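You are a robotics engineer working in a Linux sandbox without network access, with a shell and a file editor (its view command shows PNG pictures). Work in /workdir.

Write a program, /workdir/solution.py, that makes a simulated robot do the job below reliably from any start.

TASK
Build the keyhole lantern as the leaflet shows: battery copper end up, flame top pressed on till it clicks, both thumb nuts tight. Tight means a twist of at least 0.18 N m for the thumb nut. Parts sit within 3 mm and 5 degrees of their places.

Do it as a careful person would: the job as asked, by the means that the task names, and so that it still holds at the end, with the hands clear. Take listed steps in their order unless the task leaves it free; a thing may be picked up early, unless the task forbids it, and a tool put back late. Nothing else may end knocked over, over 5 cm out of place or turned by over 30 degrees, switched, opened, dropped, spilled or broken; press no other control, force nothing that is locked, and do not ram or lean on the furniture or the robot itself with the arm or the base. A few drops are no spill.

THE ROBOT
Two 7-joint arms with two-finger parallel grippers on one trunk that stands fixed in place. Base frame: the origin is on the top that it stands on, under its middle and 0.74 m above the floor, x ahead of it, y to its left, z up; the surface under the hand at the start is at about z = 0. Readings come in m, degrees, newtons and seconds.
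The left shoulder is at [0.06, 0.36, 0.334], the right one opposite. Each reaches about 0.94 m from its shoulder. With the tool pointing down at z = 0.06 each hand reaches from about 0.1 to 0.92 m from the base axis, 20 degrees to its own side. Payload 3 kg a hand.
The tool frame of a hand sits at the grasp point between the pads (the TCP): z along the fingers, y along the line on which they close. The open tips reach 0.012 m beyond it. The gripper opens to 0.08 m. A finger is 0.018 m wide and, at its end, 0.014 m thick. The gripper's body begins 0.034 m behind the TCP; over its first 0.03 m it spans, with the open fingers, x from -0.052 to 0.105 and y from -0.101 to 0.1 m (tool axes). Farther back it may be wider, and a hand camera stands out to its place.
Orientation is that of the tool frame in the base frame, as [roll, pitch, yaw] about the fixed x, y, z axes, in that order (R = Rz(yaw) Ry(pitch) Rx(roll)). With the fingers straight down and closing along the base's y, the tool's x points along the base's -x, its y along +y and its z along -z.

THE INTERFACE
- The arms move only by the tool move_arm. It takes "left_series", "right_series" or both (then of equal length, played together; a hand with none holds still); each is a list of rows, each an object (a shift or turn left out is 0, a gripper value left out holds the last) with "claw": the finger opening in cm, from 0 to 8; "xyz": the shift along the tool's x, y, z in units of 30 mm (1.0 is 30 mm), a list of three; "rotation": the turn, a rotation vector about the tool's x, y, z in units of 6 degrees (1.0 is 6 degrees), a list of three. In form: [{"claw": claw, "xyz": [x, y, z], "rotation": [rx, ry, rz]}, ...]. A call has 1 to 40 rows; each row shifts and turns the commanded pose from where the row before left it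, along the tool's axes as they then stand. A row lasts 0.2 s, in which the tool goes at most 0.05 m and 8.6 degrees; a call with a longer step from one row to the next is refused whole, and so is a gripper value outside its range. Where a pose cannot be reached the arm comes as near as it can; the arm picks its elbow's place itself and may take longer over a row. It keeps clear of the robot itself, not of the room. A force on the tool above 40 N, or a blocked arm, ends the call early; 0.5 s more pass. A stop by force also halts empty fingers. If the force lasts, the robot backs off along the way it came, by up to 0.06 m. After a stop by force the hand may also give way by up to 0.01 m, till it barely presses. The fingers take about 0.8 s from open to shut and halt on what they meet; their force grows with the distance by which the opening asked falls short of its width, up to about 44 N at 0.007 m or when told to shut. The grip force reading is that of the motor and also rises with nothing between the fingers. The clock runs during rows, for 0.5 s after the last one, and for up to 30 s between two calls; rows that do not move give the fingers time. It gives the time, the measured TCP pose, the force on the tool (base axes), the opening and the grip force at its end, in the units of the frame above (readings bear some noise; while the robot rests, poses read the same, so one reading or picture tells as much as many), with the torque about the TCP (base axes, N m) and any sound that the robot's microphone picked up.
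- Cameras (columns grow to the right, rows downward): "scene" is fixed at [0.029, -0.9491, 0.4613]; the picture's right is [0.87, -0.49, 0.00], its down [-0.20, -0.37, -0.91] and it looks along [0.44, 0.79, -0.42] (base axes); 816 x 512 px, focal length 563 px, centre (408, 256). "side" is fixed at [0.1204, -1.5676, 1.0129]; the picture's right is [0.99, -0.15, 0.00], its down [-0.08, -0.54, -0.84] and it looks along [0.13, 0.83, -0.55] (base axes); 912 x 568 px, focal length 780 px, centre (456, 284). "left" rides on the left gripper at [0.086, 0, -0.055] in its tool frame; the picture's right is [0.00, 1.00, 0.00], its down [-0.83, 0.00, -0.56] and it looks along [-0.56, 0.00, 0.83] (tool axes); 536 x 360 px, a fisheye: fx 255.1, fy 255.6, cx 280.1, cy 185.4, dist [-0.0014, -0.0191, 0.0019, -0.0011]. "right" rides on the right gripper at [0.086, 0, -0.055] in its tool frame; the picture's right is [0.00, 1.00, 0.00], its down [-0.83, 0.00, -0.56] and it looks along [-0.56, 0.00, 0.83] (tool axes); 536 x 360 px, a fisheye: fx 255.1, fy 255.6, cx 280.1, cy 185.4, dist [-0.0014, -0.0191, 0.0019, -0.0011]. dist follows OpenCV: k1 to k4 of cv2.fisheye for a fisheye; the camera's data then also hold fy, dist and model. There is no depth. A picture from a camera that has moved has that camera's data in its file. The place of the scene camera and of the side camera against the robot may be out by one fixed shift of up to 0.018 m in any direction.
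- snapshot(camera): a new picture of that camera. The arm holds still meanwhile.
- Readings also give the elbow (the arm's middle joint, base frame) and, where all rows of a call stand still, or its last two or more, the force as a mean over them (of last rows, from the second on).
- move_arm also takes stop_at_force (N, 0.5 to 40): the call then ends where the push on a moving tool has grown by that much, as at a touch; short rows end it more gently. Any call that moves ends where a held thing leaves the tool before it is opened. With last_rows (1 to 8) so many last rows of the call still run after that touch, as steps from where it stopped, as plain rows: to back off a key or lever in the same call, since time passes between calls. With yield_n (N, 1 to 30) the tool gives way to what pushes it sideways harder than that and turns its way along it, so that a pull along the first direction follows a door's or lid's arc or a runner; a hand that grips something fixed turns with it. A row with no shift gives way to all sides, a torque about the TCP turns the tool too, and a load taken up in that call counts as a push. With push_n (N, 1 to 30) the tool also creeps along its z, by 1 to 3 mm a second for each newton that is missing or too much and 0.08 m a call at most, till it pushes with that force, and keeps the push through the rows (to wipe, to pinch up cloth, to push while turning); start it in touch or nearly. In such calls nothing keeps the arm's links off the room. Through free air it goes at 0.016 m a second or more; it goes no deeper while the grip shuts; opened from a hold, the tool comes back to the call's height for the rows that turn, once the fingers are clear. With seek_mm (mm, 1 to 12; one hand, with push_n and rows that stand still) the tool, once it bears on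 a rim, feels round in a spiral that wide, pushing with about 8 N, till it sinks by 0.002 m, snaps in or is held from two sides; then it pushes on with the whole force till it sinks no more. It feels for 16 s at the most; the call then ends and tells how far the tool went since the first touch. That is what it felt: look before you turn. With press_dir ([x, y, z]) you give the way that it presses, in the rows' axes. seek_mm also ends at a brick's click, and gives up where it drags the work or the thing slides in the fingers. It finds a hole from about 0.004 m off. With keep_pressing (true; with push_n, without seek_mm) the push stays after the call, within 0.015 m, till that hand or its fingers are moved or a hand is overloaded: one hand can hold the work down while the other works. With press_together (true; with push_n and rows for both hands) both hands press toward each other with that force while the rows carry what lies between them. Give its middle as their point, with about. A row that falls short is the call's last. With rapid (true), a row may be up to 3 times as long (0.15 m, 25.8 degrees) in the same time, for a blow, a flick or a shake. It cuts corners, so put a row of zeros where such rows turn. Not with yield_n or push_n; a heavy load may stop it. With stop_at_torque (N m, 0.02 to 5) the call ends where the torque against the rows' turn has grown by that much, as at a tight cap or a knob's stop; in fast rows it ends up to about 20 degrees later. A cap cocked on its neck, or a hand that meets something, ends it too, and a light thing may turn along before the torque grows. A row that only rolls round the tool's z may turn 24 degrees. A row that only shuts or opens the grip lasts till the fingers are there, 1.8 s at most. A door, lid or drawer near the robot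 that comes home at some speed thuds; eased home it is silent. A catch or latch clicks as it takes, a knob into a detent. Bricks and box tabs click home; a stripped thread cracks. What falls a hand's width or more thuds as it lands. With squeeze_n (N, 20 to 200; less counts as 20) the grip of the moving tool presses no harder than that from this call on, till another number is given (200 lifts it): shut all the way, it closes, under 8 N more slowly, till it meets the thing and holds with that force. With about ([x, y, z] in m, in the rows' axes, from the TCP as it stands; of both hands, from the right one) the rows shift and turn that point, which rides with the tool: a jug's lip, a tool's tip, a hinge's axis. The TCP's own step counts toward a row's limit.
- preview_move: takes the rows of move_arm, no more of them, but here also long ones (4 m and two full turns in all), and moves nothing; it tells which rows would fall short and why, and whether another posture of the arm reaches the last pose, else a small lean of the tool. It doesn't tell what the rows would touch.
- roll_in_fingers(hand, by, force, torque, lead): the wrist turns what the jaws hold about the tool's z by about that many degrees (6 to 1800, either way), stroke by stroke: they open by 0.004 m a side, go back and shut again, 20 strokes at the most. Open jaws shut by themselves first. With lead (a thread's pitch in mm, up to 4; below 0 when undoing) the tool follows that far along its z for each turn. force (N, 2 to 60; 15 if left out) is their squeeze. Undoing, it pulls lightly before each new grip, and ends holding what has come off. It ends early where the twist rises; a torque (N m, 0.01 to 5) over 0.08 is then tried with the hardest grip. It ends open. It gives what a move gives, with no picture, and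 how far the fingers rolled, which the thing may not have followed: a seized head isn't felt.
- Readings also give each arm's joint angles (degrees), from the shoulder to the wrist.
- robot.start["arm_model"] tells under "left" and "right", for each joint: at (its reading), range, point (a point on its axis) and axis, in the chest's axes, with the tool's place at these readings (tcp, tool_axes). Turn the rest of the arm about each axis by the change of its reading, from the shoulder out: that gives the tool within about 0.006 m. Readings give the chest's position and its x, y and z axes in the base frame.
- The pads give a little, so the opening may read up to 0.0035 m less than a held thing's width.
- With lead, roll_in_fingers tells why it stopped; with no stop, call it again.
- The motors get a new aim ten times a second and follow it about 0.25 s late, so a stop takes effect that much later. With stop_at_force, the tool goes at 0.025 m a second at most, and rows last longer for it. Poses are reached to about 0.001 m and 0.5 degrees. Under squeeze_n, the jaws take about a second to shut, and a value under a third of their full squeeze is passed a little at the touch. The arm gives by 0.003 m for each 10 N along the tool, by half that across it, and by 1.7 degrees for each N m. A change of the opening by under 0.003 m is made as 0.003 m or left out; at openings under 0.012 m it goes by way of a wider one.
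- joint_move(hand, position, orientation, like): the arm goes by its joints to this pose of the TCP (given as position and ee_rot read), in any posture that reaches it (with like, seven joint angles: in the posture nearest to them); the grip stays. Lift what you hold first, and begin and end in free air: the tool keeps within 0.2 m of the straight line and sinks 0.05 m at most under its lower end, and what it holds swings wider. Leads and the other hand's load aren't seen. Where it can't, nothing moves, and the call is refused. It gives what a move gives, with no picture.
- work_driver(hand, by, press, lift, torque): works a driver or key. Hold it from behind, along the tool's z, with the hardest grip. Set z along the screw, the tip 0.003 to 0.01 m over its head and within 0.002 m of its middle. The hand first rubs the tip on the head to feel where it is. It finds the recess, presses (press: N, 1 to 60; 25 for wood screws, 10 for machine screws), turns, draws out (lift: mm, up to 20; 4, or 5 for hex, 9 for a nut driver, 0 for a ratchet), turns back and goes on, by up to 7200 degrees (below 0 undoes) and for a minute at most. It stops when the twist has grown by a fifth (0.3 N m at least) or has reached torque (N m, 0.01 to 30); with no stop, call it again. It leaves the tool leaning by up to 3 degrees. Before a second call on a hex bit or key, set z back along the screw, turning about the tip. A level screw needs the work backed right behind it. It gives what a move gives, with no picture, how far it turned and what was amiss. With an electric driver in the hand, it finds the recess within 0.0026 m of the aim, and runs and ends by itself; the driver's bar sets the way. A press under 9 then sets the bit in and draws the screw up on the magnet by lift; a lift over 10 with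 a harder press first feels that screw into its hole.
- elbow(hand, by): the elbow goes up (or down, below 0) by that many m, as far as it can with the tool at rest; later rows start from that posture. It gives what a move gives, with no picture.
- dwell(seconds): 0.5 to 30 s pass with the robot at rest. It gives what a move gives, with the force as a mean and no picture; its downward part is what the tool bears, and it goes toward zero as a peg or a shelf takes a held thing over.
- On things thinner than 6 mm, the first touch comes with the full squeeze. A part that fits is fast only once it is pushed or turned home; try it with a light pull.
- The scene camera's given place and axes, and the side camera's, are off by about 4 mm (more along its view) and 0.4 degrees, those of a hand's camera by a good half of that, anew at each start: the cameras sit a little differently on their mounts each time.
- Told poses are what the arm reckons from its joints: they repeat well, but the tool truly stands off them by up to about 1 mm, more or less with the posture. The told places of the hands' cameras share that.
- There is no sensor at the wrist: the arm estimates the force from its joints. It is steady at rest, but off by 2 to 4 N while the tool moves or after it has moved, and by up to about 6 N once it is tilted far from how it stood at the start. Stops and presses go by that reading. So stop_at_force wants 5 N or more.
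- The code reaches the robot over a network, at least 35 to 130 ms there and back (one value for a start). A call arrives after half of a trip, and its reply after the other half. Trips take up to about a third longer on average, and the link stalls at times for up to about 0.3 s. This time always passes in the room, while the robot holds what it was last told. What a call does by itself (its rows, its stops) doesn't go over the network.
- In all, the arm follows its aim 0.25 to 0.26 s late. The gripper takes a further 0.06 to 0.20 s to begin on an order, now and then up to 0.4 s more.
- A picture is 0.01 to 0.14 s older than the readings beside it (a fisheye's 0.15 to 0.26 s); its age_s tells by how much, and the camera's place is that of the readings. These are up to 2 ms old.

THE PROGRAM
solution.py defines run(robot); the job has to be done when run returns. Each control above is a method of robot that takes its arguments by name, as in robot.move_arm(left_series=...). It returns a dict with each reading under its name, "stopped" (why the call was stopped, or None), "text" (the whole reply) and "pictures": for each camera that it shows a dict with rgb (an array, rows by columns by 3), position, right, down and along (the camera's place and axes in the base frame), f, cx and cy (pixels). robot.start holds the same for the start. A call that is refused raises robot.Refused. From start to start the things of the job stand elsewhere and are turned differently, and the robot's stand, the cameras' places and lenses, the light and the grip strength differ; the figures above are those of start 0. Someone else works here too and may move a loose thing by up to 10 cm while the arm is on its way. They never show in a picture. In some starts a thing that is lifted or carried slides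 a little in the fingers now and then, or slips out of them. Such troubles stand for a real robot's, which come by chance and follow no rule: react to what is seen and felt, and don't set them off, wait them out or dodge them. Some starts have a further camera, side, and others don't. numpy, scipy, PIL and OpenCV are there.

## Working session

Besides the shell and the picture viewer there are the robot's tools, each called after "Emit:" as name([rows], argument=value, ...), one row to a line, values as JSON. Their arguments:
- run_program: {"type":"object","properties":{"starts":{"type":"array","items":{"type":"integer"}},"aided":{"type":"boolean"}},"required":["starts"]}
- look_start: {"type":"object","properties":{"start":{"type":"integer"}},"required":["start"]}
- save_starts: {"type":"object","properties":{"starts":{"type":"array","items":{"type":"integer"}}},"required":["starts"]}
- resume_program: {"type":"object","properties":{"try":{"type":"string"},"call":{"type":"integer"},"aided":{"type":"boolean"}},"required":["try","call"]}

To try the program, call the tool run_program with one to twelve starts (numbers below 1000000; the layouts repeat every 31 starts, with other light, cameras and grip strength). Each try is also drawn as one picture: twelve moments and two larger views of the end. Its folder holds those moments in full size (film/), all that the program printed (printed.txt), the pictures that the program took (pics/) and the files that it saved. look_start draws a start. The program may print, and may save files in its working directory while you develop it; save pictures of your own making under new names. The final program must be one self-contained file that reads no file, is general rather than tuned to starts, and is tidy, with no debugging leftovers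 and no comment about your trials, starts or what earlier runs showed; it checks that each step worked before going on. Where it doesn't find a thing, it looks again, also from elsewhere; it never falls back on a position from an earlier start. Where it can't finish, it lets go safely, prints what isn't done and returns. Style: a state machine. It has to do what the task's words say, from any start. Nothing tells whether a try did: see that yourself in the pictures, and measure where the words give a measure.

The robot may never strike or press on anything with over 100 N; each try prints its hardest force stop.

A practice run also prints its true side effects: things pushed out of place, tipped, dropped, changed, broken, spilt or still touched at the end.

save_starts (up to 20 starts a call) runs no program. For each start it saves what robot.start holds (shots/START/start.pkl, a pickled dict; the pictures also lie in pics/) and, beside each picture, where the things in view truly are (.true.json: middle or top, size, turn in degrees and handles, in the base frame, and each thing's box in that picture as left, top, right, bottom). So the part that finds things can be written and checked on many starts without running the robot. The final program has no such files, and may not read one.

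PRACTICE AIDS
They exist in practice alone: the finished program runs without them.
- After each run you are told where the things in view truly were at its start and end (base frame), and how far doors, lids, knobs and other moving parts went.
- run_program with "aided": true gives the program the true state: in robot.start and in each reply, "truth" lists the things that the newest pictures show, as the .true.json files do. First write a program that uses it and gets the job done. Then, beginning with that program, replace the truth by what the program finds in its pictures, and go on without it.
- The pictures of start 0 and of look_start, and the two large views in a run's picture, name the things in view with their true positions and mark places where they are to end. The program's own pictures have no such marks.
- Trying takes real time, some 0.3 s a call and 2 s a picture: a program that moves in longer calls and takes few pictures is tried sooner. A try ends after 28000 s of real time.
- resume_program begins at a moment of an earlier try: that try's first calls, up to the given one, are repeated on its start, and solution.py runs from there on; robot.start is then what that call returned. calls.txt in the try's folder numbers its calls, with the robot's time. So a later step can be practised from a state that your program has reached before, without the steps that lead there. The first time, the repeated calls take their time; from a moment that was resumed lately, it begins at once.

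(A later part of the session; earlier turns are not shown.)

```bash
cd /workdir && cat src/10_geometry.py src/20_shapes.py
```

```text
"""Builds the keyhole lantern with two arms, guided by the hand cameras and by touch.

Lengths are in metres, angles in degrees, and poses are 4 x 4 matrices in the base frame.
"""
import itertools
from dataclasses import dataclass, field, replace
from enum import Enum, auto
from functools import cache, cached_property

import cv2
import numpy as np
from scipy import ndimage
from scipy.spatial.transform import Rotation

MM = 0.001
UP = np.array([0.0, 0.0, 1.0])


# ---------------------------------------------------------------- poses

def pose(position=(0, 0, 0), rotation=None):
    matrix = np.eye(4)
    matrix[:3, 3] = position
    if rotation is not None:
        matrix[:3, :3] = rotation
    return matrix


def shift(x=0.0, y=0.0, z=0.0):
    return pose((x, y, z))


def turn(axis, degrees):
    return pose(rotation=Rotation.from_euler(axis, degrees, degrees=True).as_matrix())


def inverse(matrix):
    return pose(-matrix[:3, :3].T @ matrix[:3, 3], matrix[:3, :3].T)


def transform(matrix, points):
    return np.asarray(points) @ matrix[:3, :3].T + matrix[:3, 3]


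def rotation_vector(rotation):
    return Rotation.from_matrix(rotation[:3, :3]).as_rotvec()


def nudged(matrix, twist):
    """The pose shifted by twist[:3] and turned by twist[3:] (radians), both in its own axes."""
    return matrix @ pose(twist[:3], Rotation.from_rotvec(twist[3:]).as_matrix())


def twist_between(first, second):
    step = inverse(first) @ second
    return np.concatenate([step[:3, 3], rotation_vector(step)])


def distance(first, second):
    return float(np.linalg.norm(first[:3, 3] - second[:3, 3]))


def angle_between(first, second):
    return float(np.degrees(np.linalg.norm(rotation_vector(first[:3, :3].T @ second[:3, :3]))))


def heading(vector):
    return float(np.degrees(np.arctan2(vector[1], vector[0])))


def lean(matrix):
    """The angle of the pose's z from the upright."""
    return float(np.degrees(np.arccos(np.clip(matrix[2, 2], -1, 1))))


def raised(matrix, height):
    return shift(z=height) @ matrix


def wrap(degrees):
    return (degrees + 180.0) % 360.0 - 180.0


def unit(vectors):
    return vectors / (np.linalg.norm(vectors, axis=-1, keepdims=True) + 1e-12)


def hand_down(yaw, pitch=0.0):
    """Fingers down, camera facing the heading yaw; pitch swings the fingers that way."""
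    return turn('z', yaw) @ turn('y', 180.0 - pitch)


# ---------------------------------------------------------------- solids

@dataclass
class Solid:
    """A box, or a cylinder about z with a bore of some radius, set square in the frame of its shape."""
    centre: np.ndarray
    half: np.ndarray
    round: bool = False
    bore: float = 0.0
    colour: str = None

    def gap(self, points):
        """Signed distance of the points from the solid."""
        offset = np.abs(points - self.centre)
        if self.round:
            offset = np.stack([np.hypot(offset[:, 0], offset[:, 1]), offset[:, 2]], axis=1)
        beyond = offset - self.half[-offset.shape[1]:]
        if self.bore:
            beyond[:, 0] = np.maximum(beyond[:, 0], self.bore - offset[:, 0])
        return np.linalg.norm(np.maximum(beyond, 0), axis=1) + np.minimum(beyond.max(axis=1), 0)

    def blocks(self, eye, points, grown):
        """Which of the points the solid hides from the eye."""
        origin, rays, half = eye - self.centre, points - eye, self.half + grown
        rays = np.where(np.abs(rays) < 1e-9, 1e-9, rays)
        ends = np.stack([(-half - origin) / rays, (half - origin) / rays])
        enter, leave = ends.min(axis=0).max(axis=1), ends.max(axis=0).min(axis=1)
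        if self.round:
            square = (rays[:, :2] ** 2).sum(axis=1)
            middle = -(rays[:, :2] @ origin[:2]) / square
            chord = middle ** 2 - (origin[:2] @ origin[:2] - half[0] ** 2) / square
            reach = np.sqrt(np.maximum(chord, 0))
            enter, leave = np.maximum(enter, middle - reach), np.minimum(leave, middle + reach)
        enter, leave = np.maximum(enter, 0), np.minimum(leave, 1)
        if self.bore:
            widest = np.max([np.hypot(*(origin + rays * share[:, None])[:, :2].T) for share in (enter, leave)], axis=0)
            return (enter < leave) & (widest > self.bore - grown)
        return enter < leave

    def skin(self, spacing, inset=0.0):
        """Points spread over the solid's faces, keeping the inset from their borders."""
        def row(half):
            half = max(half - inset, 0.0)
            return np.linspace(-half, half, int(np.ceil(2 * half / spacing)) + 1)

        def ring(radius, heights):
            angles = np.linspace(0, 2 * np.pi, 4 + int(2 * np.pi * radius / spacing), endpoint=False)
            return [(radius * np.cos(angle), radius * np.sin(angle), z) for angle in angles for z in heights]

        if self.round:
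            radius, height = self.half[1:]
            points = [point for wall in {radius, self.bore or radius} for point in ring(wall, row(height))]
            for across in row((radius - self.bore) / 2):
                points += ring((radius + self.bore) / 2 + across, (-height, height))
        else:
            points = [point for face in range(3) for point in itertools.product(
                *((-half, half) if axis == face else row(half) for axis, half in enumerate(self.half)))]
        return np.unique(np.round(points, 6), axis=0) + self.centre


def box(x, y, z, colour=None):
    """A box from three extents in millimetres: a pair of limits, or a width about zero."""
    limits = np.array([v if np.ndim(v) else (-v / 2, v / 2) for v in (x, y, z)], float) * MM
    return Solid(limits.mean(axis=1), np.abs(limits[:, 1] - limits[:, 0]) / 2, colour=colour)


def drum(diameter, z, colour=None, x=0.0, y=0.0, bore=0.0):
    """An upright cylinder, in millimetres."""
    return Solid(np.array([x, y, sum(z) / 2]) * MM,
                 np.array([diameter, diameter, abs(z[1] - z[0])]) * MM / 2, True, bore * MM / 2, colour)


class Shape:
    """A rigid thing: solids that take up room, and edges that show in a picture (millimetres)."""

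    def __init__(self, *solids):
        self.solids = list(solids)
        self.edges = np.zeros((0, 6))
        self.barrels = []

    def path(self, corners, closed=False):
        corners = np.array(corners, float) * MM
        ends = np.roll(corners, -1, axis=0) if closed else corners[1:]
        for start, end in zip(corners, ends):
            length = np.linalg.norm(end - start)
            count = int(np.ceil(length / (2.5 * MM + length / 60)))
            points = start + np.outer((np.arange(count) + 1) / (count + 1), end - start)
            self.edges = np.vstack([self.edges, np.hstack([points, np.tile(unit(end - start), (count, 1))])])
        return self

    def rectangle(self, width, depth, z, x=0.0, y=0.0):
        return self.path([(x + i * width / 2, y + j * depth / 2, z)
                          for i, j in ((1, 1), (-1, 1), (-1, -1), (1, -1))], closed=True)

    def circle(self, diameter, z, x=0.0, y=0.0):
        angles = np.linspace(0, 2 * np.pi, 12 + int(diameter * 0.77), endpoint=False)
        radial = np.stack([np.cos(angles), np.sin(angles), 0 * angles], axis=1)
        points = (np.array([x, y, z]) + radial * diameter / 2) * MM
        self.edges = np.vstack([self.edges, np.hstack([points, np.cross(UP, radial)])])
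        return self

    def barrel(self, diameter, z, x=0.0, y=0.0):
        """A round wall, whose outline depends on where it is seen from."""
        self.barrels.append(drum(diameter, z, x=x, y=y))
        return self

    def outline(self, eye):
        """Edge points with their tangents, as seen from the eye."""
        parts = [self.edges]
        for barrel in self.barrels:
            towards, radius = eye[:2] - barrel.centre[:2], barrel.half[0]
            spread = np.arccos(min(radius / np.linalg.norm(towards), 1.0))
            count = 2 + int(barrel.half[2] / (1.9 * MM))
            heights = (2 * (np.arange(count) + 1) / (count + 1) - 1) * barrel.half[2]
            for angle in np.arctan2(towards[1], towards[0]) + np.array([-spread, spread]):
                side = barrel.centre + radius * np.array([np.cos(angle), np.sin(angle), 0])
                parts.append(np.hstack([side + np.outer(heights, UP), np.tile(UP, (count, 1))]))
        return np.vstack(parts)

    def gap(self, points):
        return np.min([solid.gap(points) for solid in self.solids], axis=0)

    @cached_property
    def skin(self):
        return np.vstack([solid.skin(max(4 * MM, solid.half.max() / 16)) for solid in self.solids])

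    @cached_property
    def paint(self):
        """Points on the outside whose colour is known, and the name of each one's colour."""
        spacing = max(3 * MM, np.ptp(self.skin, axis=0).max() / 16)
        patches = [(solid.skin(spacing, 2.5 * MM), solid.colour) for solid in self.solids if solid.colour]
        return (np.vstack([np.zeros((0, 3)), *(points for points, _ in patches)]),
                np.array([name for points, name in patches for _ in points]))


@dataclass(eq=False)
class Thing:
    shape: Shape
    pose: np.ndarray
    kind: 'Kind' = None

    def hides(self, eye, points, grown):
        local = inverse(self.pose)
        eye, points = transform(local, eye), transform(local, points)
        return np.any([solid.blocks(eye, points, grown) for solid in self.shape.solids], axis=0)

    def points(self):
        return transform(self.pose, self.shape.skin)

    def gap(self, points):
        return self.shape.gap(transform(inverse(self.pose), points))


# ---------------------------------------------------------------- the hand and the kit

OPEN = 0.08
LENS_CIRCLE = 1.04


@cache
def jaws_shape(opening):
    """The fingers and the palm, which are all that a hand's camera sees of its own hand."""
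    inner = opening / MM / 2
    sections = ((18, 0, 14.5, (-7, 12)), (20, 5, 21, (-16, -7)), (21, 8, 26.5, (-34, -16)))
    fingers = [box(width, (side * (inner + near), side * (inner + far)), z)
               for side in (-1, 1) for width, near, far, z in sections]
    return Shape(*fingers, box(48, 204, (-62, -34)))


@cache
def hand_shape(opening):
    camera = [box((28, 78), 14, (-102, -66)), box((74, 113), 32, (-86, -57)), box((86, 105), 32, (-57, -49))]
    return Shape(*jaws_shape(opening).solids, *camera, box(62, 204, (-122, -62)), box((-53, -28), 32, (-84, -46)),
                 drum(92, (-290, -105)), box(56, 184, (-158, -112)))


DECK, ROD_X, ROD_TOP, SOCKET = 20.0, 78.2, 177.0, 47.0
SIDES = (-1, 1)


def stand_shape():
    """The column between the arms, and the arms' feet."""
    column = [drum(100, (0, 46)), box(50, 50, (46, 90)), box((-90, 77), 52, (88, 115)), box((-30, 48), 44, (115, 170)),
              box((-75, 15), 44, (170, 260)), box((-135, -25), 44, (260, 400))]
    feet = [solid for y in (-360, 360) for solid in (
        drum(140, (0, 80), x=60, y=y), drum(122, (80, 300), x=60, y=y), box((-95, 50), (y - 95, y + 95), (0, 100)))]
    return Shape(*column, *feet)


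def bench_shape():
    """The wall and the bench top, about the middle of the leaflet's lower edge."""
    shape = Shape(box((194, 400), 3000, (-100, 1500)))
    shape.path([(0, -210.5, 1), (0, 210.5, 1), (147, 210.5, 266.5), (147, -210.5, 266.5)], closed=True)
    for side in SIDES:
        shape.path([(194, side * 280, 0), (194, side * 560, 0)]).path([(-250, side * 638, 0), (100, side * 638, 0)])
    return shape


def base_shape():
    rods = [drum(6, (DECK, ROD_TOP), x=side * ROD_X) for side in SIDES]
    cleats = [box((i * 62, i * 108), (j * 38, j * 83), (0, 10)) for i in SIDES for j in SIDES]
    shape = Shape(box(190, 140, (0, DECK), 'red wood'), *rods, *cleats).rectangle(190, 140, DECK).circle(61, DECK)
    for side in SIDES:
        shape.barrel(5, (DECK, 150), x=side * ROD_X).barrel(6, (162, ROD_TOP), x=side * ROD_X)
        shape.circle(6, ROD_TOP, x=side * ROD_X)
        for end in SIDES:
            shape.rectangle(19, 19, DECK, side * SOCKET, end * SOCKET)
    return shape


def dish_shape():
    shape = Shape(drum(59, (0, 4), 'steel'), drum(59, (4, 9), 'steel', bore=37), drum(59, (9, 15), bore=53))
    return shape.circle(59, 0).circle(59, 15).circle(55, 15).circle(39, 9).barrel(59, (0, 15))


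def body_shape():
    shape = Shape(drum(36, (0, 4), 'wax'), drum(36, (4, 42), 'wax', bore=15))
    return shape.circle(36, 0).circle(36, 42).circle(15, 42).barrel(36, (0, 42))


def battery_shape():
    shape = Shape(drum(14, (0, 33.5), 'black'), drum(14, (33.5, 49), 'copper'), drum(5.4, (49, 50.4)))
    return shape.circle(14, 0).circle(14, 33.5).circle(14, 48.6).circle(5.4, 50.2).barrel(14, (0, 49))


def flame_shape():
    shape = Shape(drum(36, (0, 14), 'wax', bore=15), drum(36, (14, 21), 'wax'), drum(6, (21, 38), 'amber'))
    return shape.circle(36, 0).circle(15, 0).circle(36, 21).barrel(36, (0, 21))


def tube_shape():
    shape = Shape(drum(51, (0, 98), 'amber', bore=45)).barrel(51, (0, 98))
    return shape.circle(51, 0).circle(45, 0).circle(51, 98).circle(45, 98)


def post_shape():
    """Its grooves face +x and +y, and a tenon takes up its lowest 14 mm."""
    section = [(-12, -12), (12, -12), (12, -4.5), (7, -4.5), (7, 4.5), (12, 4.5),
               (12, 12), (4.5, 12), (4.5, 7), (-4.5, 7), (-4.5, 12), (-12, 12)]
    blocks = (((-12, 7), (-12, 7)), ((0, 12), (-12, -4.5)), ((-12, -4.5), (0, 12)), ((4.5, 12), (4.5, 12)))
    shape = Shape(*(box(x, y, (14, 144), 'dark wood') for x, y in blocks), box(18, 18, (0, 14)))
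    shape.path([(x, y, 144) for x, y in section], closed=True).rectangle(24, 24, 14)
    for x, y in section:
        if max(abs(x), abs(y)) == 12:
            shape.path([(x, y, 14), (x, y, 144)])
    return shape


def panel_shape():
    half = [(39.5, 0), (39.5, 128), (32, 128), (21, 118)]
    profile = half + [(-x, z) for x, z in reversed(half)]
    shape = Shape(box(79, 8, (0, 36), 'pale wood'), box(79, 8, (90, 118), 'pale wood'), box(79, 8, (36, 90)),
                  *(box((side * 32, side * 39.5), 8, (118, 128)) for side in SIDES))
    for side in SIDES:
        shape.path([(x, side * 4, z) for x, z in profile], closed=True)
        shape.path([(side * 39.5, -4, 128), (side * 39.5, 4, 128)])
    return shape


def roof_shape():
    shape = Shape(box(190, 140, (0, 12), 'red wood'), box(44, 44, (12, 26)), box(38, 38, (26, 29)))
    shape.rectangle(190, 140, 0).rectangle(190, 140, 12).rectangle(44, 44, 12).rectangle(44, 44, 26)
    return shape.circle(7.4, 12, x=-ROD_X).circle(7.4, 12, x=ROD_X)


def handle_shape():
    shape = Shape(box(80, 22, (42, 53), 'tan wood')).rectangle(80, 22, 52.5)
    for side in SIDES:
        shape.solids += [box((side * 30, side * 91), 22, (0, 6), 'tan wood'), box((side * 30, side * 40), 22, (6, 42))]
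        shape.circle(7, 6, x=side * ROD_X).path([(-30, side * 11, 42), (30, side * 11, 42)])
        for z in (0, 6):
            shape.path([(side * 40, -11, z), (side * 91, -11, z), (side * 91, 11, z), (side * 40, 11, z)])
        for x, y in itertools.product((side * 30, side * 40), (-11, 11)):
            shape.path([(x, y, 6), (x, y, 42)])
    return shape


def nut_shape():
    shape = Shape(drum(16, (0, 5)), drum(26, (5, 16.5), 'brass', bore=6.3)).barrel(26, (5, 16))
    return shape.circle(25.4, 16.6).circle(6.3, 17).circle(26, 5)


def rack_shape():
    return Shape(box(220, 160, (0, 25.6), 'grey wood')).rectangle(220, 160, 25.6).rectangle(220, 160, 0)


def tray_shape():
    shape = Shape(box(160, 104, (0, 3), 'red'))
    for side in SIDES:
        shape.solids += [box(177, (side * 54, side * 60.5), (3, 30)), box((side * 82, side * 88.5), 121, (3, 30))]
        shape.path([(-70, side * 60.5, 30), (70, side * 60.5, 30)]).path([(side * 88.5, -45, 30), (side * 88.5, 45, 30)])
    return shape


def block_shape():
    return Shape(box(40, 40, (0, 20), 'grey wood')).rectangle(40, 40, 20).rectangle(40, 40, 0).circle(14.5, 20)
```

```bash
cd /workdir && cat src/25_kit.py src/30_vision.py
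```

```text
@dataclass(frozen=True, eq=False)
class Kind:
    """A sort of thing, with the ways to hold it and the ways in which it may lie (millimetres)."""
    name: str
    shape: Shape
    symmetry: int = 1                   # like looks in one turn about its upright; 0 if round
    count: int = 1
    width: float = 0.0                  # between the pads
    holds: tuple = ()                   # grasp points, as (x, z)
    facings: tuple = range(0, 360, 15)  # headings of the hand on it
    fallen: tuple = ()                  # turns that lay it down
    stands: bool = True                 # whether it can be stood on the bench

    def twins(self, where):
        """The poses in which it looks and fits as in the given one."""
        return [where @ turn('z', yaw) for yaw in np.arange(0, 360, 360 / (self.symmetry or 24))]


ON_SIDE, ON_HEAD = turn('y', 90), turn('x', 180)
BENCH = Kind('bench', bench_shape())
BASE = Kind('base', base_shape(), symmetry=2)
RACK = Kind('rack', rack_shape(), symmetry=2)
TRAY = Kind('tray', tray_shape(), symmetry=2)
BLOCK = Kind('block', block_shape(), symmetry=4)
DISH = Kind('dish', dish_shape(), symmetry=0, width=59, holds=((0, 17.5),))
BODY = Kind('candle body', body_shape(), symmetry=0, width=36, holds=((0, 36),), fallen=(ON_SIDE,))
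BATTERY = Kind('battery', battery_shape(), symmetry=0, width=14, holds=((0, 52), (0, 36)), fallen=(ON_SIDE,))
FLAME = Kind('flame top', flame_shape(), symmetry=0, width=36, holds=((0, 16),), fallen=(ON_SIDE,))
TUBE = Kind('amber tube', tube_shape(), symmetry=0, width=51, holds=((0, 90),), fallen=(ON_SIDE,))
POST = Kind('post', post_shape(), count=4, width=24, holds=((0, 141),), facings=(0, 90, 180, 270), stands=False,
            fallen=tuple(ON_SIDE @ turn('z', yaw) for yaw in (0, 90, 180, 270)))
PANEL = Kind('panel', panel_shape(), symmetry=2, count=4, width=8, holds=((0, 118), (-19, 120), (19, 120)),
             facings=(0, 180), stands=False)
ROOF = Kind('roof', roof_shape(), symmetry=2, width=44, holds=((0, 26.5),), facings=(0, 180))
HANDLE = Kind('handle', handle_shape(), symmetry=2, width=22, holds=((0, 51),), facings=(0, 180))
NUT = Kind('thumb nut', nut_shape(), symmetry=0, count=2, width=26, holds=((0, 20),), fallen=(ON_SIDE,))

LOOSE_KINDS = (ROOF, RACK, TRAY, HANDLE, TUBE, POST, PANEL, DISH, BLOCK, BODY, FLAME, NUT, BATTERY)
RACK_SLOTS = ([(POST, shift(x * MM, y * MM, 12 * MM)) for x in (-24, -84) for y in (-40, 40)]
              + [(PANEL, shift(55 * MM, y * MM, 8 * MM)) for y in (-63, -21, 21, 63)])


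@dataclass(frozen=True, eq=False)
class Step:
    """One line of the leaflet: a part and its seat on the base (millimetres)."""
    name: str
    kind: Kind
    place: tuple
    depth: float                # how far it slides, from where it has to fit down to its seat
    yaw: float = 0.0
    guides: tuple = ()          # the steps whose parts take it
    hover: float = 22.0         # the height over that fit from which it is lined up
    aside: float = 0.0          # how far back it is held for a look at the seat that it would hide
    short: float = 0.0          # how far above its seat it is let go, where the hand cannot follow

    @property
    def seat(self):
        return shift(*np.multiply(self.place, MM)) @ turn('z', self.yaw)


def leaflet_steps():
    dish = Step('dish', DISH, (0, 0, DECK - 3), 3)
    body = Step('candle body', BODY, (0, 0, 21), 5, guides=(dish,))
    battery = Step('battery', BATTERY, (0, 0, 25), 38, guides=(body,))
    flame = Step('flame top', FLAME, (0, 0, 63), 12, guides=(body,))
    tube = Step('amber tube', TUBE, (0, 0, 26), 6, guides=(dish,), hover=85)
    corners = [(-1, -1), (1, -1), (1, 1), (-1, 1)]
    posts = [Step(f'post {n + 1}', POST, (i * SOCKET, j * SOCKET, DECK - 14), 14, 90 * n) for n, (i, j) in enumerate(corners)]
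    panels = [Step(f'panel {n + 1}', PANEL, (*np.add(first.place, second.place)[:2] / 2, DECK), 130, 90 * n,
                   guides=(first, second), hover=12, short=7 * (n % 2))
              for n, (first, second) in enumerate(zip(posts, posts[1:] + posts[:1]))]
    roof = Step('roof', ROOF, (0, 0, 150), ROD_TOP - 150, aside=70)
    handle = Step('handle', HANDLE, (0, 0, 162), ROD_TOP - 162)
    nuts = [Step(f'thumb nut {n + 1}', NUT, (side * ROD_X, 0, 168), ROD_TOP - 168) for n, side in enumerate(SIDES)]
    return [dish, body, battery, flame, tube, *posts, *panels, roof, handle, *nuts]


# ---------------------------------------------------------------- pictures

# Each colour as log(red / green), log(blue / green) and log(green), against the bench top: means, then spreads.
COLOURS = {
    'amber': ((0.58, -0.65, -0.2), (0.2, 0.45, 0.7)),
    'black': ((0.05, -0.03, -1.0), (0.1, 0.1, 0.4)),
    'brass': ((0.29, -0.6, 0.1), (0.08, 0.28, 0.7)),
    'copper': ((0.45, -0.35, -0.1), (0.14, 0.25, 0.7)),
    'dark wood': ((0.45, -0.24, -0.7), (0.09, 0.1, 0.5)),
    'grey wood': ((0.28, -0.15, -0.2), (0.05, 0.07, 0.55)),
    'pale wood': ((0.28, -0.24, 0.1), (0.055, 0.1, 0.6)),
    'red': ((0.71, 0.0, -0.3), (0.15, 0.08, 0.5)),
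    'red wood': ((0.41, -0.1, -0.15), (0.08, 0.07, 0.45)),
    'steel': ((0.12, 0.12, 0.45), (0.045, 0.065, 0.6)),
    'tan wood': ((0.35, -0.23, 0.1), (0.065, 0.08, 0.5)),
    'wax': ((0.16, -0.04, 0.3), (0.05, 0.07, 0.6)),
}


def tint(rgb):
    red, green, blue = np.moveaxis(np.log(np.maximum(rgb, 0) + 4), -1, 0)
    return np.stack([red - green, blue - green, green], axis=-1)


def likeness(tints, colour):
    mean, deviation = np.array(COLOURS[colour], np.float32)
    return 1 / (1 + (np.square((tints - mean) / deviation).sum(axis=-1) / 6) ** 3)


class Camera:
    """What is learnt of a camera: where it truly sits against its told place, and how it shows the bench top."""

    def __init__(self):
        self.mount = np.eye(4)
        self.bench_tint = np.zeros(3, np.float32)

    def balance(self, views):
        spots = np.array(list(itertools.product(np.arange(0.1, 0.5, 0.01), np.arange(-0.5, 0.5, 0.01), [0.0])))
        tints = np.vstack([tint(view.sample(view.rgb, view.project(spots[view.sees(spots, [])]))) for view in views])
        self.bench_tint = np.median(tints[tints[:, 0] < np.percentile(tints[:, 0], 50)], axis=0)


class View:
    """One picture, with what is needed to find edges and colours in it."""

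    def __init__(self, picture, camera, tool=None, opening=OPEN):
        axes = np.array([picture['right'], picture['down'], picture['along']], float).T
        self.told = pose(picture['position'], Rotation.from_matrix(axes).as_matrix())
        self.camera = camera
        self.tool = tool
        self.hand = None if tool is None else Thing(jaws_shape(round(opening, 3)), tool)
        self.drift = np.eye(4)
        self.focal = np.array([picture['f'], picture.get('fy', picture['f'])])
        self.centre = np.array([picture['cx'], picture['cy']])
        self.lens = np.array(picture['dist']) if picture.get('model') == 'fisheye' else None
        self.rgb = np.asarray(picture['rgb'], np.float32)
        mixing = np.array([[0.35, 0.45, 0.2], [0.8, -0.8, 0.0], [0.25, 0.25, -0.5]], np.float32)
        self.smooth = cv2.GaussianBlur(self.rgb @ mixing.T, (0, 0), 0.7)
        self.slopes = [cv2.Scharr(self.smooth, -1, dx, 1 - dx, scale=1 / 32) for dx in (1, 0)]
        self.light = cv2.GaussianBlur(self.smooth[..., 0], (0, 0), 2.0)
        self.grain = float(np.median(np.linalg.norm(self.slopes[0], axis=2)[self.light > 15]))

    @property
    def pose(self):
        return self.told @ self.camera.mount @ self.drift

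    def project(self, points):
        local = transform(inverse(self.pose), points)
        if self.lens is None:
            return local[..., :2] / np.maximum(local[..., 2:], 1e-6) * self.focal + self.centre
        radius = np.hypot(local[..., 0], local[..., 1]) + 1e-12
        angle = np.arctan2(radius, local[..., 2])
        bent = angle * np.polyval([*self.lens[::-1], 1.0], np.minimum(angle, 1.5) ** 2)
        return local[..., :2] * (bent / radius)[..., None] * self.focal + self.centre

    def inside(self, pixels, border=4):
        height, width = self.light.shape
        within = np.all((pixels > border) & (pixels < [width - border, height - border]), axis=-1)
        if self.lens is not None:
            within &= np.linalg.norm((pixels - self.centre) / self.focal, axis=-1) < LENS_CIRCLE
        return within

    def sees(self, points, things, own=None):
        """Which of the points lie in the picture and are hidden neither by the things nor by the hand."""
        eye = self.pose[:3, 3]
        seen = self.inside(self.project(points))
        for thing in [*things, self.hand]:
            if thing is not None and seen.any():
                grown = -0.25 * MM if thing is own else 1.0 * MM if thing is self.hand else 0.0
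                seen[seen] = ~thing.hides(eye, points[seen], grown)
        return seen

    @staticmethod
    def sample(image, pixels, how=cv2.INTER_LINEAR):
        flat = pixels.reshape(-1, 2).astype(np.float32)
        padded = np.pad(flat, ((0, -len(flat) % 512), (0, 0))).reshape(-1, 512, 2)
        values = cv2.remap(image, padded, None, how, borderMode=cv2.BORDER_REPLICATE)
        return values.reshape(-1, *image.shape[2:])[:len(flat)].reshape(*pixels.shape[:-1], *image.shape[2:])

    def contrast(self, pixels, normals):
        """How plainly an edge runs through the pixels, square to the normals; 1 is just plain."""
        across, down = (self.sample(slope, pixels, cv2.INTER_CUBIC) for slope in self.slopes)
        step = np.linalg.norm(across * normals[..., :1] + down * normals[..., 1:], axis=-1)
        slant = np.linalg.norm(down * normals[..., :1] - across * normals[..., 1:], axis=-1)
        return np.sqrt(np.maximum(step ** 2 - slant ** 2, 0))

    def tints(self, pixels):
        return tint(self.sample(self.rgb, pixels)) - self.camera.bench_tint

    def plain(self, pixels):
        return 1.5 * self.grain + 0.015 * self.sample(self.light, pixels)


# ---------------------------------------------------------------- fitting shapes to edges

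class Trace:
    """The edges of one thing in one view, each with the picture's edges that lie near it."""

    def __init__(self, thing, view, scene, reach):
        self.thing, self.view = thing, view
        eye = view.pose[:3, 3]
        outline = thing.shape.outline(transform(inverse(thing.pose), eye))
        points = transform(thing.pose, outline[:, :3])
        tangents = outline[:, 3:] @ thing.pose[:3, :3].T
        others = [other for other in scene if other is not thing]
        self.shown = view.sees(points, [thing, *others], own=thing)
        self.shown &= np.abs((unit(points - eye) * tangents).sum(axis=1)) < 0.975
        self.local = outline[self.shown, :3]
        if not len(self):
            return
        self.pixels = view.project(points[self.shown])
        along = unit(view.project(points[self.shown] + MM * tangents[self.shown]) - self.pixels)
        self.normals = along[:, ::-1] * [1, -1]
        steps = np.arange(-reach - 1, reach + 1.1, 0.5)
        line = self.pixels[:, None] + steps[None, :, None] * self.normals[:, None]
        profile = np.mean([view.contrast(line + side * along[:, None], self.normals[:, None])
                           for side in (-1, 0, 1)], axis=0) / view.plain(self.pixels)[:, None]
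        before, peak, after = profile[:, :-2], profile[:, 1:-1], profile[:, 2:]
        bend = np.minimum(before - 2 * peak + after, -1e-6)
        self.places = steps[1:-1] + np.clip(0.25 * (before - after) / bend, -0.25, 0.25)
        self.strengths = np.where((peak >= before) & (peak > after) & (peak > 0.7), peak, 0)

    def __len__(self):
        return len(self.local)

    def misses(self, width):
        """Each point's distance in pixels from its likeliest edge, and the trust that edge earns."""
        points = transform(self.thing.pose, self.local)
        moved = ((self.view.project(points) - self.pixels) * self.normals).sum(axis=1)
        apart = self.places - moved[:, None]
        best = np.argmax(self.strengths ** 0.7 * np.exp(-0.5 * (apart / width) ** 2), axis=1)
        rows = np.arange(len(best))
        strength = self.strengths[rows, best] ** 2
        return apart[rows, best], strength / (strength + 2.0)

    def leverage(self, frame):
        """Pixels that each point moves across its edge for a twist of the thing in the given frame."""
        points = transform(self.thing.pose, self.local)
        here = self.view.project(points)
        slope = np.stack([((self.view.project(points + 1e-5 * axis) - here) * self.normals).sum(axis=1) / 1e-5
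                          for axis in frame[:3, :3].T], axis=1)
        return np.hstack([slope, np.cross(transform(inverse(frame), points), slope)])


def spread(millimetres, degrees):
    """How far a pose may be off: along and about its three axes."""
    return np.concatenate([np.ones(3) * millimetres * MM, np.radians(np.ones(3) * degrees)])


@dataclass
class Unknown:
    """A pose to be fitted: an attribute of its owner, free by `spread` in the axes of `frame`."""
    owner: object
    attribute: str
    spread: np.ndarray
    frame: np.ndarray = field(default_factory=lambda: np.eye(4))

    def __post_init__(self):
        self.start = getattr(self.owner, self.attribute).copy()
        self.twist = np.zeros(6)

    def move(self, step):
        self.twist = self.twist + step
        setattr(self.owner, self.attribute, nudged(self.start @ self.frame, self.twist) @ inverse(self.frame))

    def leverage(self, trace):
        if self.owner is trace.thing:
            return trace.leverage(trace.thing.pose @ self.frame)
        if self.owner is trace.view or self.owner is trace.view.camera:
            return -trace.leverage(trace.view.pose)
        return np.zeros((len(trace), 6))


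def fit(things, views, scene, unknowns, reaches=(6, 3, 2)):
    """Moves the unknowns till the things' edges lie on the pictures' edges."""
    stiffness = np.concatenate([unknown.spread for unknown in unknowns]) ** -2
    for reach in reaches:
        traces = [trace for thing in things for view in views if len(trace := Trace(thing, view, scene, reach))]
        if not traces:
            return
        levers = np.vstack([np.hstack([unknown.leverage(trace) for unknown in unknowns]) for trace in traces])
        for width in reach * np.array([0.8, 0.6, 0.45, 0.4]):
            misses, trust = np.hstack([trace.misses(width) for trace in traces])
            weights = trust / (1 + (misses / (0.6 * width)) ** 2) ** 2
            twists = np.concatenate([unknown.twist for unknown in unknowns])
            step = np.linalg.solve(levers.T @ (levers * weights[:, None]) + np.diag(stiffness),
                                   levers.T @ (weights * misses) - stiffness * twists)
            for unknown, part in zip(unknowns, step.reshape(-1, 6)):
                unknown.move(part)


def edge_support(thing, views, scene):
    """The share of the thing's edges in view that the pictures bear out."""
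    traces = [trace for view in views if len(trace := Trace(thing, view, scene, 2))]
    if sum(map(len, traces)) < 8:
        return 0.0
    misses, trust = np.hstack([trace.misses(1.0) for trace in traces])
    return float(np.mean(trust * np.exp(-0.5 * (misses / 0.8) ** 2)))


def colour_support(thing, views, scene):
    """How well the pictures show the thing's colours where they should be."""
    local, names = thing.shape.paint
    points, scores = transform(thing.pose, local), []
    seen = [view.sees(points, [thing, *(other for other in scene if other is not thing)], own=thing) for view in views]
    for name in set(names):
        tints = np.vstack([view.tints(view.project(points[shown & (names == name)]))
                           for view, shown in zip(views, seen) if (shown & (names == name)).any()] or [np.zeros((0, 3))])
        if len(tints):
            scores.append(likeness(tints, name).mean())
    return float(np.mean(scores)) if scores else 0.0
```

```bash
cd /workdir && cat src/35_search.py src/38_world.py src/40_arms.py
```

```text
# ---------------------------------------------------------------- finding things anywhere on the bench

class Overhead:
    """The views laid over level planes, where an edge or a colour adds up only at its true height."""

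    CELL, STEP, DIRECTIONS = 2.5 * MM, 4 * MM, 12

    def __init__(self, views):
        self.views = views
        self.xs, self.ys = np.arange(-32, 288) * self.CELL, np.arange(-288, 288) * self.CELL
        self.edges = {}

    def blend(self, level, measure):
        """The mean over the views of a measure of their pixels at one height; views from straight above count most."""
        coarse = [axis.reshape(-1, 4).mean(axis=1) for axis in (self.xs, self.ys)]
        points = np.stack(np.meshgrid(*coarse, indexing='ij'), axis=-1)
        points = np.dstack([points, np.full(points.shape[:2], level * self.STEP)])
        total, weights = 0, 1e-3
        for view in self.views:
            weight = view.sees(points, []) * np.maximum(unit(view.pose[:3, 3] - points)[..., 2], 0) ** 4
            weight, pixels = (cv2.resize(array.astype(np.float32), None, fx=4, fy=4) for array in (weight, view.project(points)))
            total, weights = total + weight * measure(view, pixels), weights + weight
        return total / weights

    @staticmethod
    def doubled_slopes(view, pixels):
        """Each cell's edge as a complex number: twice the angle across it, and its plainness up to 1."""
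        flat = view.sample(view.smooth, pixels)
        along_x, along_y = (cv2.Scharr(flat, -1, dy, 1 - dy, scale=1 / 32) for dy in (0, 1))
        doubled = np.square(along_x + 1j * along_y).sum(axis=2)
        return doubled / (np.abs(doubled) + (2 * view.grain + 0.03 * flat[..., 0]) ** 2)

    def response(self, level, cue):
        """How well each cell shows a colour, given by name, or an edge, given by the number of its direction."""
        if isinstance(cue, str):
            return self.blend(level, lambda view, pixels: likeness(view.tints(pixels), cue))
        if level not in self.edges:
            self.edges[level] = self.blend(level, self.doubled_slopes)
        along = -np.exp(-2j * np.pi * cue / self.DIRECTIONS)
        return cv2.dilate(np.maximum((self.edges[level] * along).real, 0).astype(np.float32), np.ones((2, 2), np.uint8))

    @staticmethod
    def top_view(thing):
        """A few of the level edges, and of the coloured points, that show from straight above."""
        eye = np.array([0.001, 0.002, 50.0])
        outline = thing.shape.outline(transform(inverse(thing.pose), eye))
        points, tangents = transform(thing.pose, outline[:, :3]), outline[:, 3:] @ thing.pose[:3, :3].T
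        shown = ~thing.hides(eye, points + UP * MM, 0.1 * MM) | ~thing.hides(eye, points + 4 * UP * MM, 0.1 * MM)
        shown &= (np.abs(tangents[:, 2]) < 0.8) & (points[:, 2] < 0.16)
        edges = list(zip(points[shown], np.arctan2(tangents[shown, 1], tangents[shown, 0])))
        local, names = thing.shape.paint
        points = transform(thing.pose, local)
        shown = ~thing.hides(eye, points + UP * MM, 0.1 * MM)
        colours = list(zip(points[shown], names[shown].tolist()))
        return [[cues[i] for i in np.unique(np.linspace(0, len(cues), count, endpoint=False).astype(int))] if cues else []
                for cues, count in ((edges, 70), (colours, 25))]

    def places(self, thing, yaws, count, allowed):
        """The likeliest poses of a thing that rests as it does now, but shifted from the origin and turned."""
        edges, colours = self.top_view(thing)
        responses = {}

        def mean(cues, spin):
            total = np.zeros((len(self.xs), len(self.ys)), np.float32)
            for point, cue in cues:
                if not isinstance(cue, str):
                    cue = round((cue + np.radians(heading(spin[:3, 0]))) / np.pi * self.DIRECTIONS) % self.DIRECTIONS
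                key = round(point[2] / self.STEP), cue
                if key not in responses:
                    responses[key] = self.response(*key)
                offsets = np.round(transform(spin, point)[:2] / self.CELL).astype(int)
                here, there = (tuple(slice(max(n, 0), min(n, 0) or None) for n in sign * offsets) for sign in (-1, 1))
                total[here] += responses[key][there]
            return total / len(cues) if cues else 1.0

        best, best_yaw = np.zeros((2, len(self.xs), len(self.ys)), np.float32)
        for yaw in yaws:
            score = mean(edges, turn('z', yaw)) * mean(colours, turn('z', yaw))
            best_yaw[score > best] = yaw
            best = np.maximum(best, score)
        peaks = np.argwhere((best == ndimage.maximum_filter(best, 9)) & (best > 0.02))
        peaks = sorted(peaks, key=lambda peak: -best[tuple(peak)])
        poses = (shift(self.xs[row], self.ys[column]) @ turn('z', best_yaw[row, column]) @ thing.pose for row, column in peaks)
        return list(itertools.islice(filter(allowed, poses), count))


# ---------------------------------------------------------------- what stands where

RESTING = spread((5, 5, 0.3), (0.05, 0.05, 3))
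LEAFLET = Shape(box((-2, 60), 425, (0, 306)))


def resting(thing, freedom=RESTING):
    """The thing's pose as an unknown that is free along the bench's axes, however the thing lies."""
    return Unknown(thing, 'pose', freedom, pose(rotation=thing.pose[:3, :3].T))


def merit(thing, views, scene):
    """How well the views bear the thing out: from about 0.4 up it is there, under 0.3 it is not."""
    return edge_support(thing, views, scene) * min(1.0, colour_support(thing, views, scene) / 0.65)


class World:
    """What the robot believes to stand on the bench."""

    SURE = 0.4

    def __init__(self):
        self.stand = Thing(stand_shape(), np.eye(4))
        self.bench = self.base = None
        self.loose = []
        self.built = {}

    @property
    def lantern(self):
        return [self.base, *self.built.values()] if self.base else []

    @property
    def things(self):
        return [self.stand, *self.lantern, *self.loose]

    @property
    def walls(self):
        """The wall and the leaflet; until they are seen, the nearest that they could be."""
        poses = [self.bench.pose] if self.bench else [turn('z', yaw) @ shift(0.48) for yaw in (-16, 16)]
        return [Thing(shape, where @ tilt) for where in poses
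                for shape, tilt in ((BENCH.shape, np.eye(4)), (LEAFLET, turn('y', 29)))]

    def missing(self, kind):
        return kind.count - sum(thing.kind is kind for thing in self.things)

    def on_bench(self, where):
        x, y, _ = transform(inverse(self.bench.pose), where[:3, 3])
        return -0.62 < x < 0.19 and abs(y) < 0.64

    def is_free(self, thing):
        points = thing.points()
        return all(np.mean(other.gap(points) < -2 * MM) < 0.03 for other in self.things[1:]
                   if distance(other.pose, thing.pose) < 0.3)

    def best_of(self, kind, poses, views):
        """The thing that the views bear out best, fitted from each of the poses, and its merit."""
        found = []
        for where in poses:
            thing = Thing(kind.shape, where, kind)
            fit([thing], views, self.things, [resting(thing)], (4, 3, 2))
            if self.is_free(thing):
                found.append((thing, merit(thing, views, self.things)))
        return max(found, key=lambda pair: pair[1], default=(None, 0.0))

    def search(self, kind, overhead):
        """Looks all over the bench for one more thing of the kind, standing or else fallen."""
        for stances in ([np.eye(4)] * kind.stands, kind.fallen):
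            poses = []
            for stance in stances:
                points = transform(stance, kind.shape.skin)
                model = Thing(kind.shape, shift(*-points[:, :2].mean(axis=0), -points[:, 2].min()) @ stance)
                period = 360 if lean(stance) > 1 else 360 / kind.symmetry if kind.symmetry else 1
                yaws = np.arange(0, period, min(12.0, 0.5 / np.ptp(points[:, :2], axis=0).max()))
                poses += overhead.places(model, yaws, 4, self.on_bench)
            thing, score = self.best_of(kind, poses, overhead.views)
            dbg('search', kind.name, round(score, 2), thing and show(thing.pose))
            if score > self.SURE:
                return thing
        return None

    def find_fixtures(self, overhead):
        if not self.bench:
            poses = overhead.places(Thing(BENCH.shape, np.eye(4)), np.arange(-30, 30, 0.75), 3, lambda where: where[0, 3] > 0.3)
            benches = [Thing(BENCH.shape, where, BENCH) for where in poses]
            for bench in benches:
                fit([bench], overhead.views, [], [resting(bench)], (8, 4, 2))
            supports = [edge_support(bench, overhead.views, []) for bench in benches]
            dbg('bench', np.round(supports, 2), [show(b.pose) for b in benches])
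            if max(supports, default=0) > self.SURE:
                self.bench = benches[np.argmax(supports)]
        if self.bench and not self.base:
            self.base = self.search(BASE, overhead)

    def fill_rack(self, rack, views):
        """Takes in the posts and panels that stand in the rack, whichever way round it is."""
        def stock(where):
            parts = [Thing(kind.shape, where @ slot, kind) for kind, slot in RACK_SLOTS]
            parts = [part for part in parts if self.missing(part.kind) and self.is_free(replace(part, pose=raised(part.pose, 0.02)))]
            scores = [merit(part, views, self.things + parts) for part in parts]
            dbg('rack', np.round(scores, 2))
            return sum(scores), where, [part for part, score in sorted(zip(parts, scores), key=lambda pair: -pair[1]) if score > 0.25]

        known = any(thing.kind in (POST, PANEL) and distance(thing.pose, rack.pose) < 0.11 for thing in self.loose)
        _, rack.pose, parts = max(map(stock, [rack.pose] if known else RACK.twins(rack.pose)), key=lambda option: option[0])
        for part in parts:
            if self.missing(part.kind):
                self.loose.append(part)

    def adjust(self, views):
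        """Fits the things and the cameras' mounts to all the views at once."""
        things = [self.bench, *self.things[1:]]
        cameras = {view.camera for view in views}
        unknowns = [Unknown(camera, 'mount', spread(2.5, 0.3)) for camera in cameras]
        unknowns += [resting(thing, spread((3, 3, 0.1), (0.03, 0.03, 2))) for thing in (self.bench, self.base, *self.loose)]
        fit(things, views, self.things, unknowns, (3, 2, 2))

    def take_stock(self, views):
        """Keeps the things that the views bear out, and looks for the others."""
        overhead = Overhead(views)
        self.find_fixtures(overhead)
        if not self.base:
            return
        self.loose = [thing for thing in self.loose if merit(thing, views, self.things) > 0.25]
        for kind in LOOSE_KINDS:
            while self.missing(kind) and (thing := self.search(kind, overhead)):
                self.loose.append(thing)
            if kind is RACK:
                self.adjust(views)
                for rack in [thing for thing in self.loose if thing.kind is RACK]:
                    self.fill_rack(rack, views)
        self.adjust(views)

    def seat(self, step):
        """Where the step's part belongs, following the parts that take it as they truly stand."""
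        seat = self.base.pose @ step.seat
        if not step.guides:
            return seat
        points = np.array([[transform(where, [0, 0, (step.place[2] + step.depth - guide.place[2]) * MM])
                            for where in (self.base.pose @ guide.seat, self.built[guide].pose)] for guide in step.guides])
        meant, found = points[:, 0], points[:, 1]
        skew = wrap(heading(found[-1] - found[0]) - heading(meant[-1] - meant[0]))
        return shift(*(found - meant).mean(axis=0)[:2]) @ seat @ turn('z', skew)


# ---------------------------------------------------------------- the arms

class Trouble(Exception):
    """A step did not work out; the message says how."""


class Chain:
    """The kinematics of one arm, for many postures at once (joint angles in degrees)."""

    def __init__(self, model, chest):
        self.rest = np.array(model['at'], float)
        self.limits = np.array(model['range'], float)
        self.points = transform(chest, model['point'])
        self.axes = unit(np.array(model['axis'], float)) @ chest[:3, :3].T
        self.tool = chest @ pose(model['tcp'], Rotation.from_matrix(np.array(model['tool_axes']).T).as_matrix())
        self.shoulder = self.points[0]
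        shoulder, _, upper, elbow, _, wrist, _ = self.points
        fore = self.axes[4] * np.sign(self.axes[4] @ (wrist - elbow))
        side = self.axes[5]
        knuckle = self.tool[:3, 3] - 0.207 * self.tool[:3, 2]
        balls = ([(1, shoulder + s * self.axes[1], 0.06) for s in (-0.065, 0, 0.065)]
                 + [(2, shoulder + s * (upper - shoulder), 0.06) for s in (0.25, 0.5, 0.75, 0.95)]
                 + [(3, elbow + s * self.axes[3], 0.06) for s in (-0.055, 0.055)]
                 + [(5, wrist - back * fore + out * side, radius) for back, out, radius in (
                     (0.36, 0, 0.06), (0.3, 0, 0.06), (0.24, 0.01, 0.06), (0.18, 0.05, 0.05), (0.12, 0.075, 0.042),
                     (0.06, 0.085, 0.042), (0, 0.08, 0.055), (0, 0.04, 0.055))]
                 + [(6, wrist, 0.054), (6, (wrist + knuckle) / 2, 0.052), (6, knuckle, 0.05)])
        self.ball_links, self.ball_centres, self.ball_radii = (np.array(column) for column in zip(*balls))

    def links(self, joints):
        """How each link has moved from the rest posture; the first is the fixed foot."""
        angles = np.radians(np.atleast_2d(joints) - self.rest)
        moves = [np.tile(np.eye(4), (len(angles), 1, 1))]
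        for point, axis, angle in zip(self.points, self.axes, angles.T):
            cross = np.cross(np.eye(3), axis)
            step = moves[0].copy()
            step[:, :3, :3] += np.sin(angle)[:, None, None] * cross + (1 - np.cos(angle))[:, None, None] * cross @ cross
            step[:, :3, 3] = point - step[:, :3, :3] @ point
            moves.append(moves[-1] @ step)
        return np.stack(moves, axis=1)

    def balls(self, joints):
        links = self.links(joints)[:, self.ball_links]
        return np.einsum('nbij,bj->nbi', links[..., :3, :3], self.ball_centres) + links[..., :3, 3]

    def slack(self, joints):
        """Degrees left to the nearest joint limit; the elbow's count threefold, as it works close to its end."""
        room = np.minimum(joints - self.limits[:, 0], self.limits[:, 1] - joints)
        return (room * [1, 1, 1, 3, 1, 1, 1]).min(axis=-1)

    def solve(self, targets, seeds, rounds=30, settle=0.0):
        """Postures near the seeds that reach the targets, and whether each does; settle eases the wrist and elbow."""
        joints = np.array(np.broadcast_to(seeds, (len(targets), 7)), float)
        low, high = self.limits.T
        for left in reversed(range(rounds)):
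            links = self.links(joints)
            tools = links[:, 7] @ self.tool
            miss = np.hstack([(targets[:, :3, 3] - tools[:, :3, 3]) * 4, Rotation.from_matrix(
                targets[:, :3, :3] @ tools[:, :3, :3].transpose(0, 2, 1)).as_rotvec()])
            axes = np.einsum('nkij,kj->nki', links[:, :7, :3, :3], self.axes)
            points = np.einsum('nkij,kj->nki', links[:, :7, :3, :3], self.points) + links[:, :7, :3, 3]
            jacobian = np.concatenate([np.cross(axes, tools[:, None, :3, 3] - points) * 4, axes], axis=2)
            wish = np.radians(np.maximum(low + 12 - joints, 0) - np.maximum(joints - high + 12, 0)) * 0.6
            wish -= settle * np.radians(joints) * [0, 0, 1, 0, 1, 0, 0]
            wish *= left > 2
            rest = miss - np.einsum('nk,nki->ni', wish, jacobian)
            gram = jacobian.transpose(0, 2, 1) @ jacobian + 0.002 * np.eye(6)
            step = wish + (jacobian @ np.linalg.solve(gram, rest[..., None]))[..., 0]
            step /= np.maximum(1, np.abs(step).max(axis=1, keepdims=True) / 0.4)
            joints = np.clip(joints + np.degrees(step), low, high)
        return joints, np.linalg.norm(miss, axis=1) < 0.006

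    def postures(self, targets):
        """The easiest posture for each target, elbow up and facing it, and whether it reaches."""
        seeds = np.tile([0.0, 0.0, 0.0, 125.0, 0.0, 55.0, 0.0], (len(targets), 1))
        wrists = targets[:, :3, 3] - 0.2 * targets[:, :3, 2] - self.shoulder
        seeds[:, 0] = np.degrees(np.arctan2(wrists[:, 1], wrists[:, 0])) * np.sign(self.axes[0, 2])
        links = self.links(seeds)[:, 7]
        left = targets[:, :3, :3] @ (links @ self.tool)[:, :3, :3].transpose(0, 2, 1)
        quaternions = Rotation.from_matrix(left).as_quat()
        roll = 2 * np.arctan2((quaternions[:, :3] * (links[:, :3, :3] @ self.axes[6])).sum(axis=1), quaternions[:, 3])
        middle = self.limits[6].mean()
        seeds[:, 6] = np.clip(middle + wrap(np.degrees(roll) - middle), *self.limits[6])
        return self.solve(targets, seeds, settle=0.3)

    def follow(self, poses, joints):
        """The postures along a path of poses, or None where the arm would fall short."""
        postures = []
        for target in poses:
            (joints,), (reached,) = self.solve(target[None], joints, rounds=6)
            if not reached:
                return None
            postures.append(joints)
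        return np.array(postures)


def glide(start, end, step=0.03, swing=7.0, whole_turns=0):
    """Poses on the straight way from start to end, turning about the upright by the short way plus whole turns."""
    quaternion = Rotation.from_matrix(end[:3, :3] @ start[:3, :3].T).as_quat()
    spin = wrap(np.degrees(2 * np.arctan2(quaternion[2], quaternion[3]))) + 360 * whole_turns
    tip = rotation_vector(inverse(turn('z', spin) @ start) @ end)
    count = int(np.ceil(max(distance(start, end) / step, (abs(spin) + np.degrees(np.linalg.norm(tip))) / swing, 1)))
    return [pose(start[:3, 3] + share * (end - start)[:3, 3],
                 nudged(turn('z', share * spin) @ start, np.concatenate([np.zeros(3), share * tip]))[:3, :3])
            for share in np.arange(1, count + 1) / count]


class Link:
    """The line to the robot, and its latest readings."""

    def __init__(self, robot):
        self.robot = robot
        self.readings = robot.start

    def call(self, control, **arguments):
        try:
            reply = getattr(self.robot, control)(**arguments)
        except self.robot.Refused as refusal:
            raise Trouble(f'{control} was refused: {refusal}') from None
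        self.readings = {**self.readings, **reply}
        return reply


class Arm:
    """One arm with its hand and camera. Its aim is the pose last commanded, which the rows build on."""

    def __init__(self, link, side):
        self.link, self.side = link, side
        start = link.readings
        chest = pose(start['chest position'], np.array(start['chest axes'], float).T)
        self.chain = Chain(start['arm_model'][side], chest)
        self.camera = Camera()
        self.aim = self.tool

    def reading(self, name):
        return np.array(self.link.readings[f'{self.side}_{name}'], float)

    @property
    def tool(self):
        return pose(self.reading('position'), Rotation.from_euler('xyz', self.reading('ee_rot'), degrees=True).as_matrix())

    @property
    def joints(self):
        return self.reading('joint angles')

    @property
    def opening(self):
        return float(self.reading('width'))

    def rows(self, poses):
        twists = [twist_between(before, after) for before, after in zip([self.aim, *poses], poses)]
        return [{'xyz': (twist[:3] / 0.03).tolist(), 'rotation': (np.degrees(twist[3:]) / 6).tolist()} for twist in twists]

    def play(self, poses, opening=None, **options):
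        """Runs through the poses and returns the last reply; a stop ends the run."""
        for first in range(0, len(poses), 40):
            batch = poses[first:first + 40]
            rows = self.rows(batch)
            if opening is not None:
                rows[0]['claw'] = opening * 100
            reply = self.link.call('move_arm', **{f'{self.side}_series': rows}, **options)
            self.aim = batch[-1]
            if reply['stopped'] or distance(self.aim, self.tool) > 4 * MM or angle_between(self.aim, self.tool) > 2:
                self.aim = self.tool
                break
        return reply

    def can_play(self, poses):
        """Whether the robot says that it can run through the poses."""
        sparse = poses[::-1][::int(np.ceil(len(poses) / 40))][::-1]
        return 'fall short' not in self.link.call('preview_move', **{f'{self.side}_series': self.rows(sparse)})['text']

    def swing(self, target, like):
        """Goes to the pose by the joints, in the posture nearest to the given one."""
        self.link.call('joint_move', hand=self.side, position=target[:3, 3].tolist(), like=np.asarray(like).tolist(),
                       orientation=Rotation.from_matrix(target[:3, :3]).as_euler('xyz', degrees=True).tolist())
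        self.aim = target if distance(target, self.tool) < 4 * MM else self.tool

    def grip(self, opening, **options):
        return self.play([self.aim], opening, **options)

    def look(self):
        self.link.call('dwell', seconds=0.5)
        picture = self.link.call('snapshot', camera=self.side)['pictures'][self.side]
        return View(picture, self.camera, self.tool, self.opening)
```

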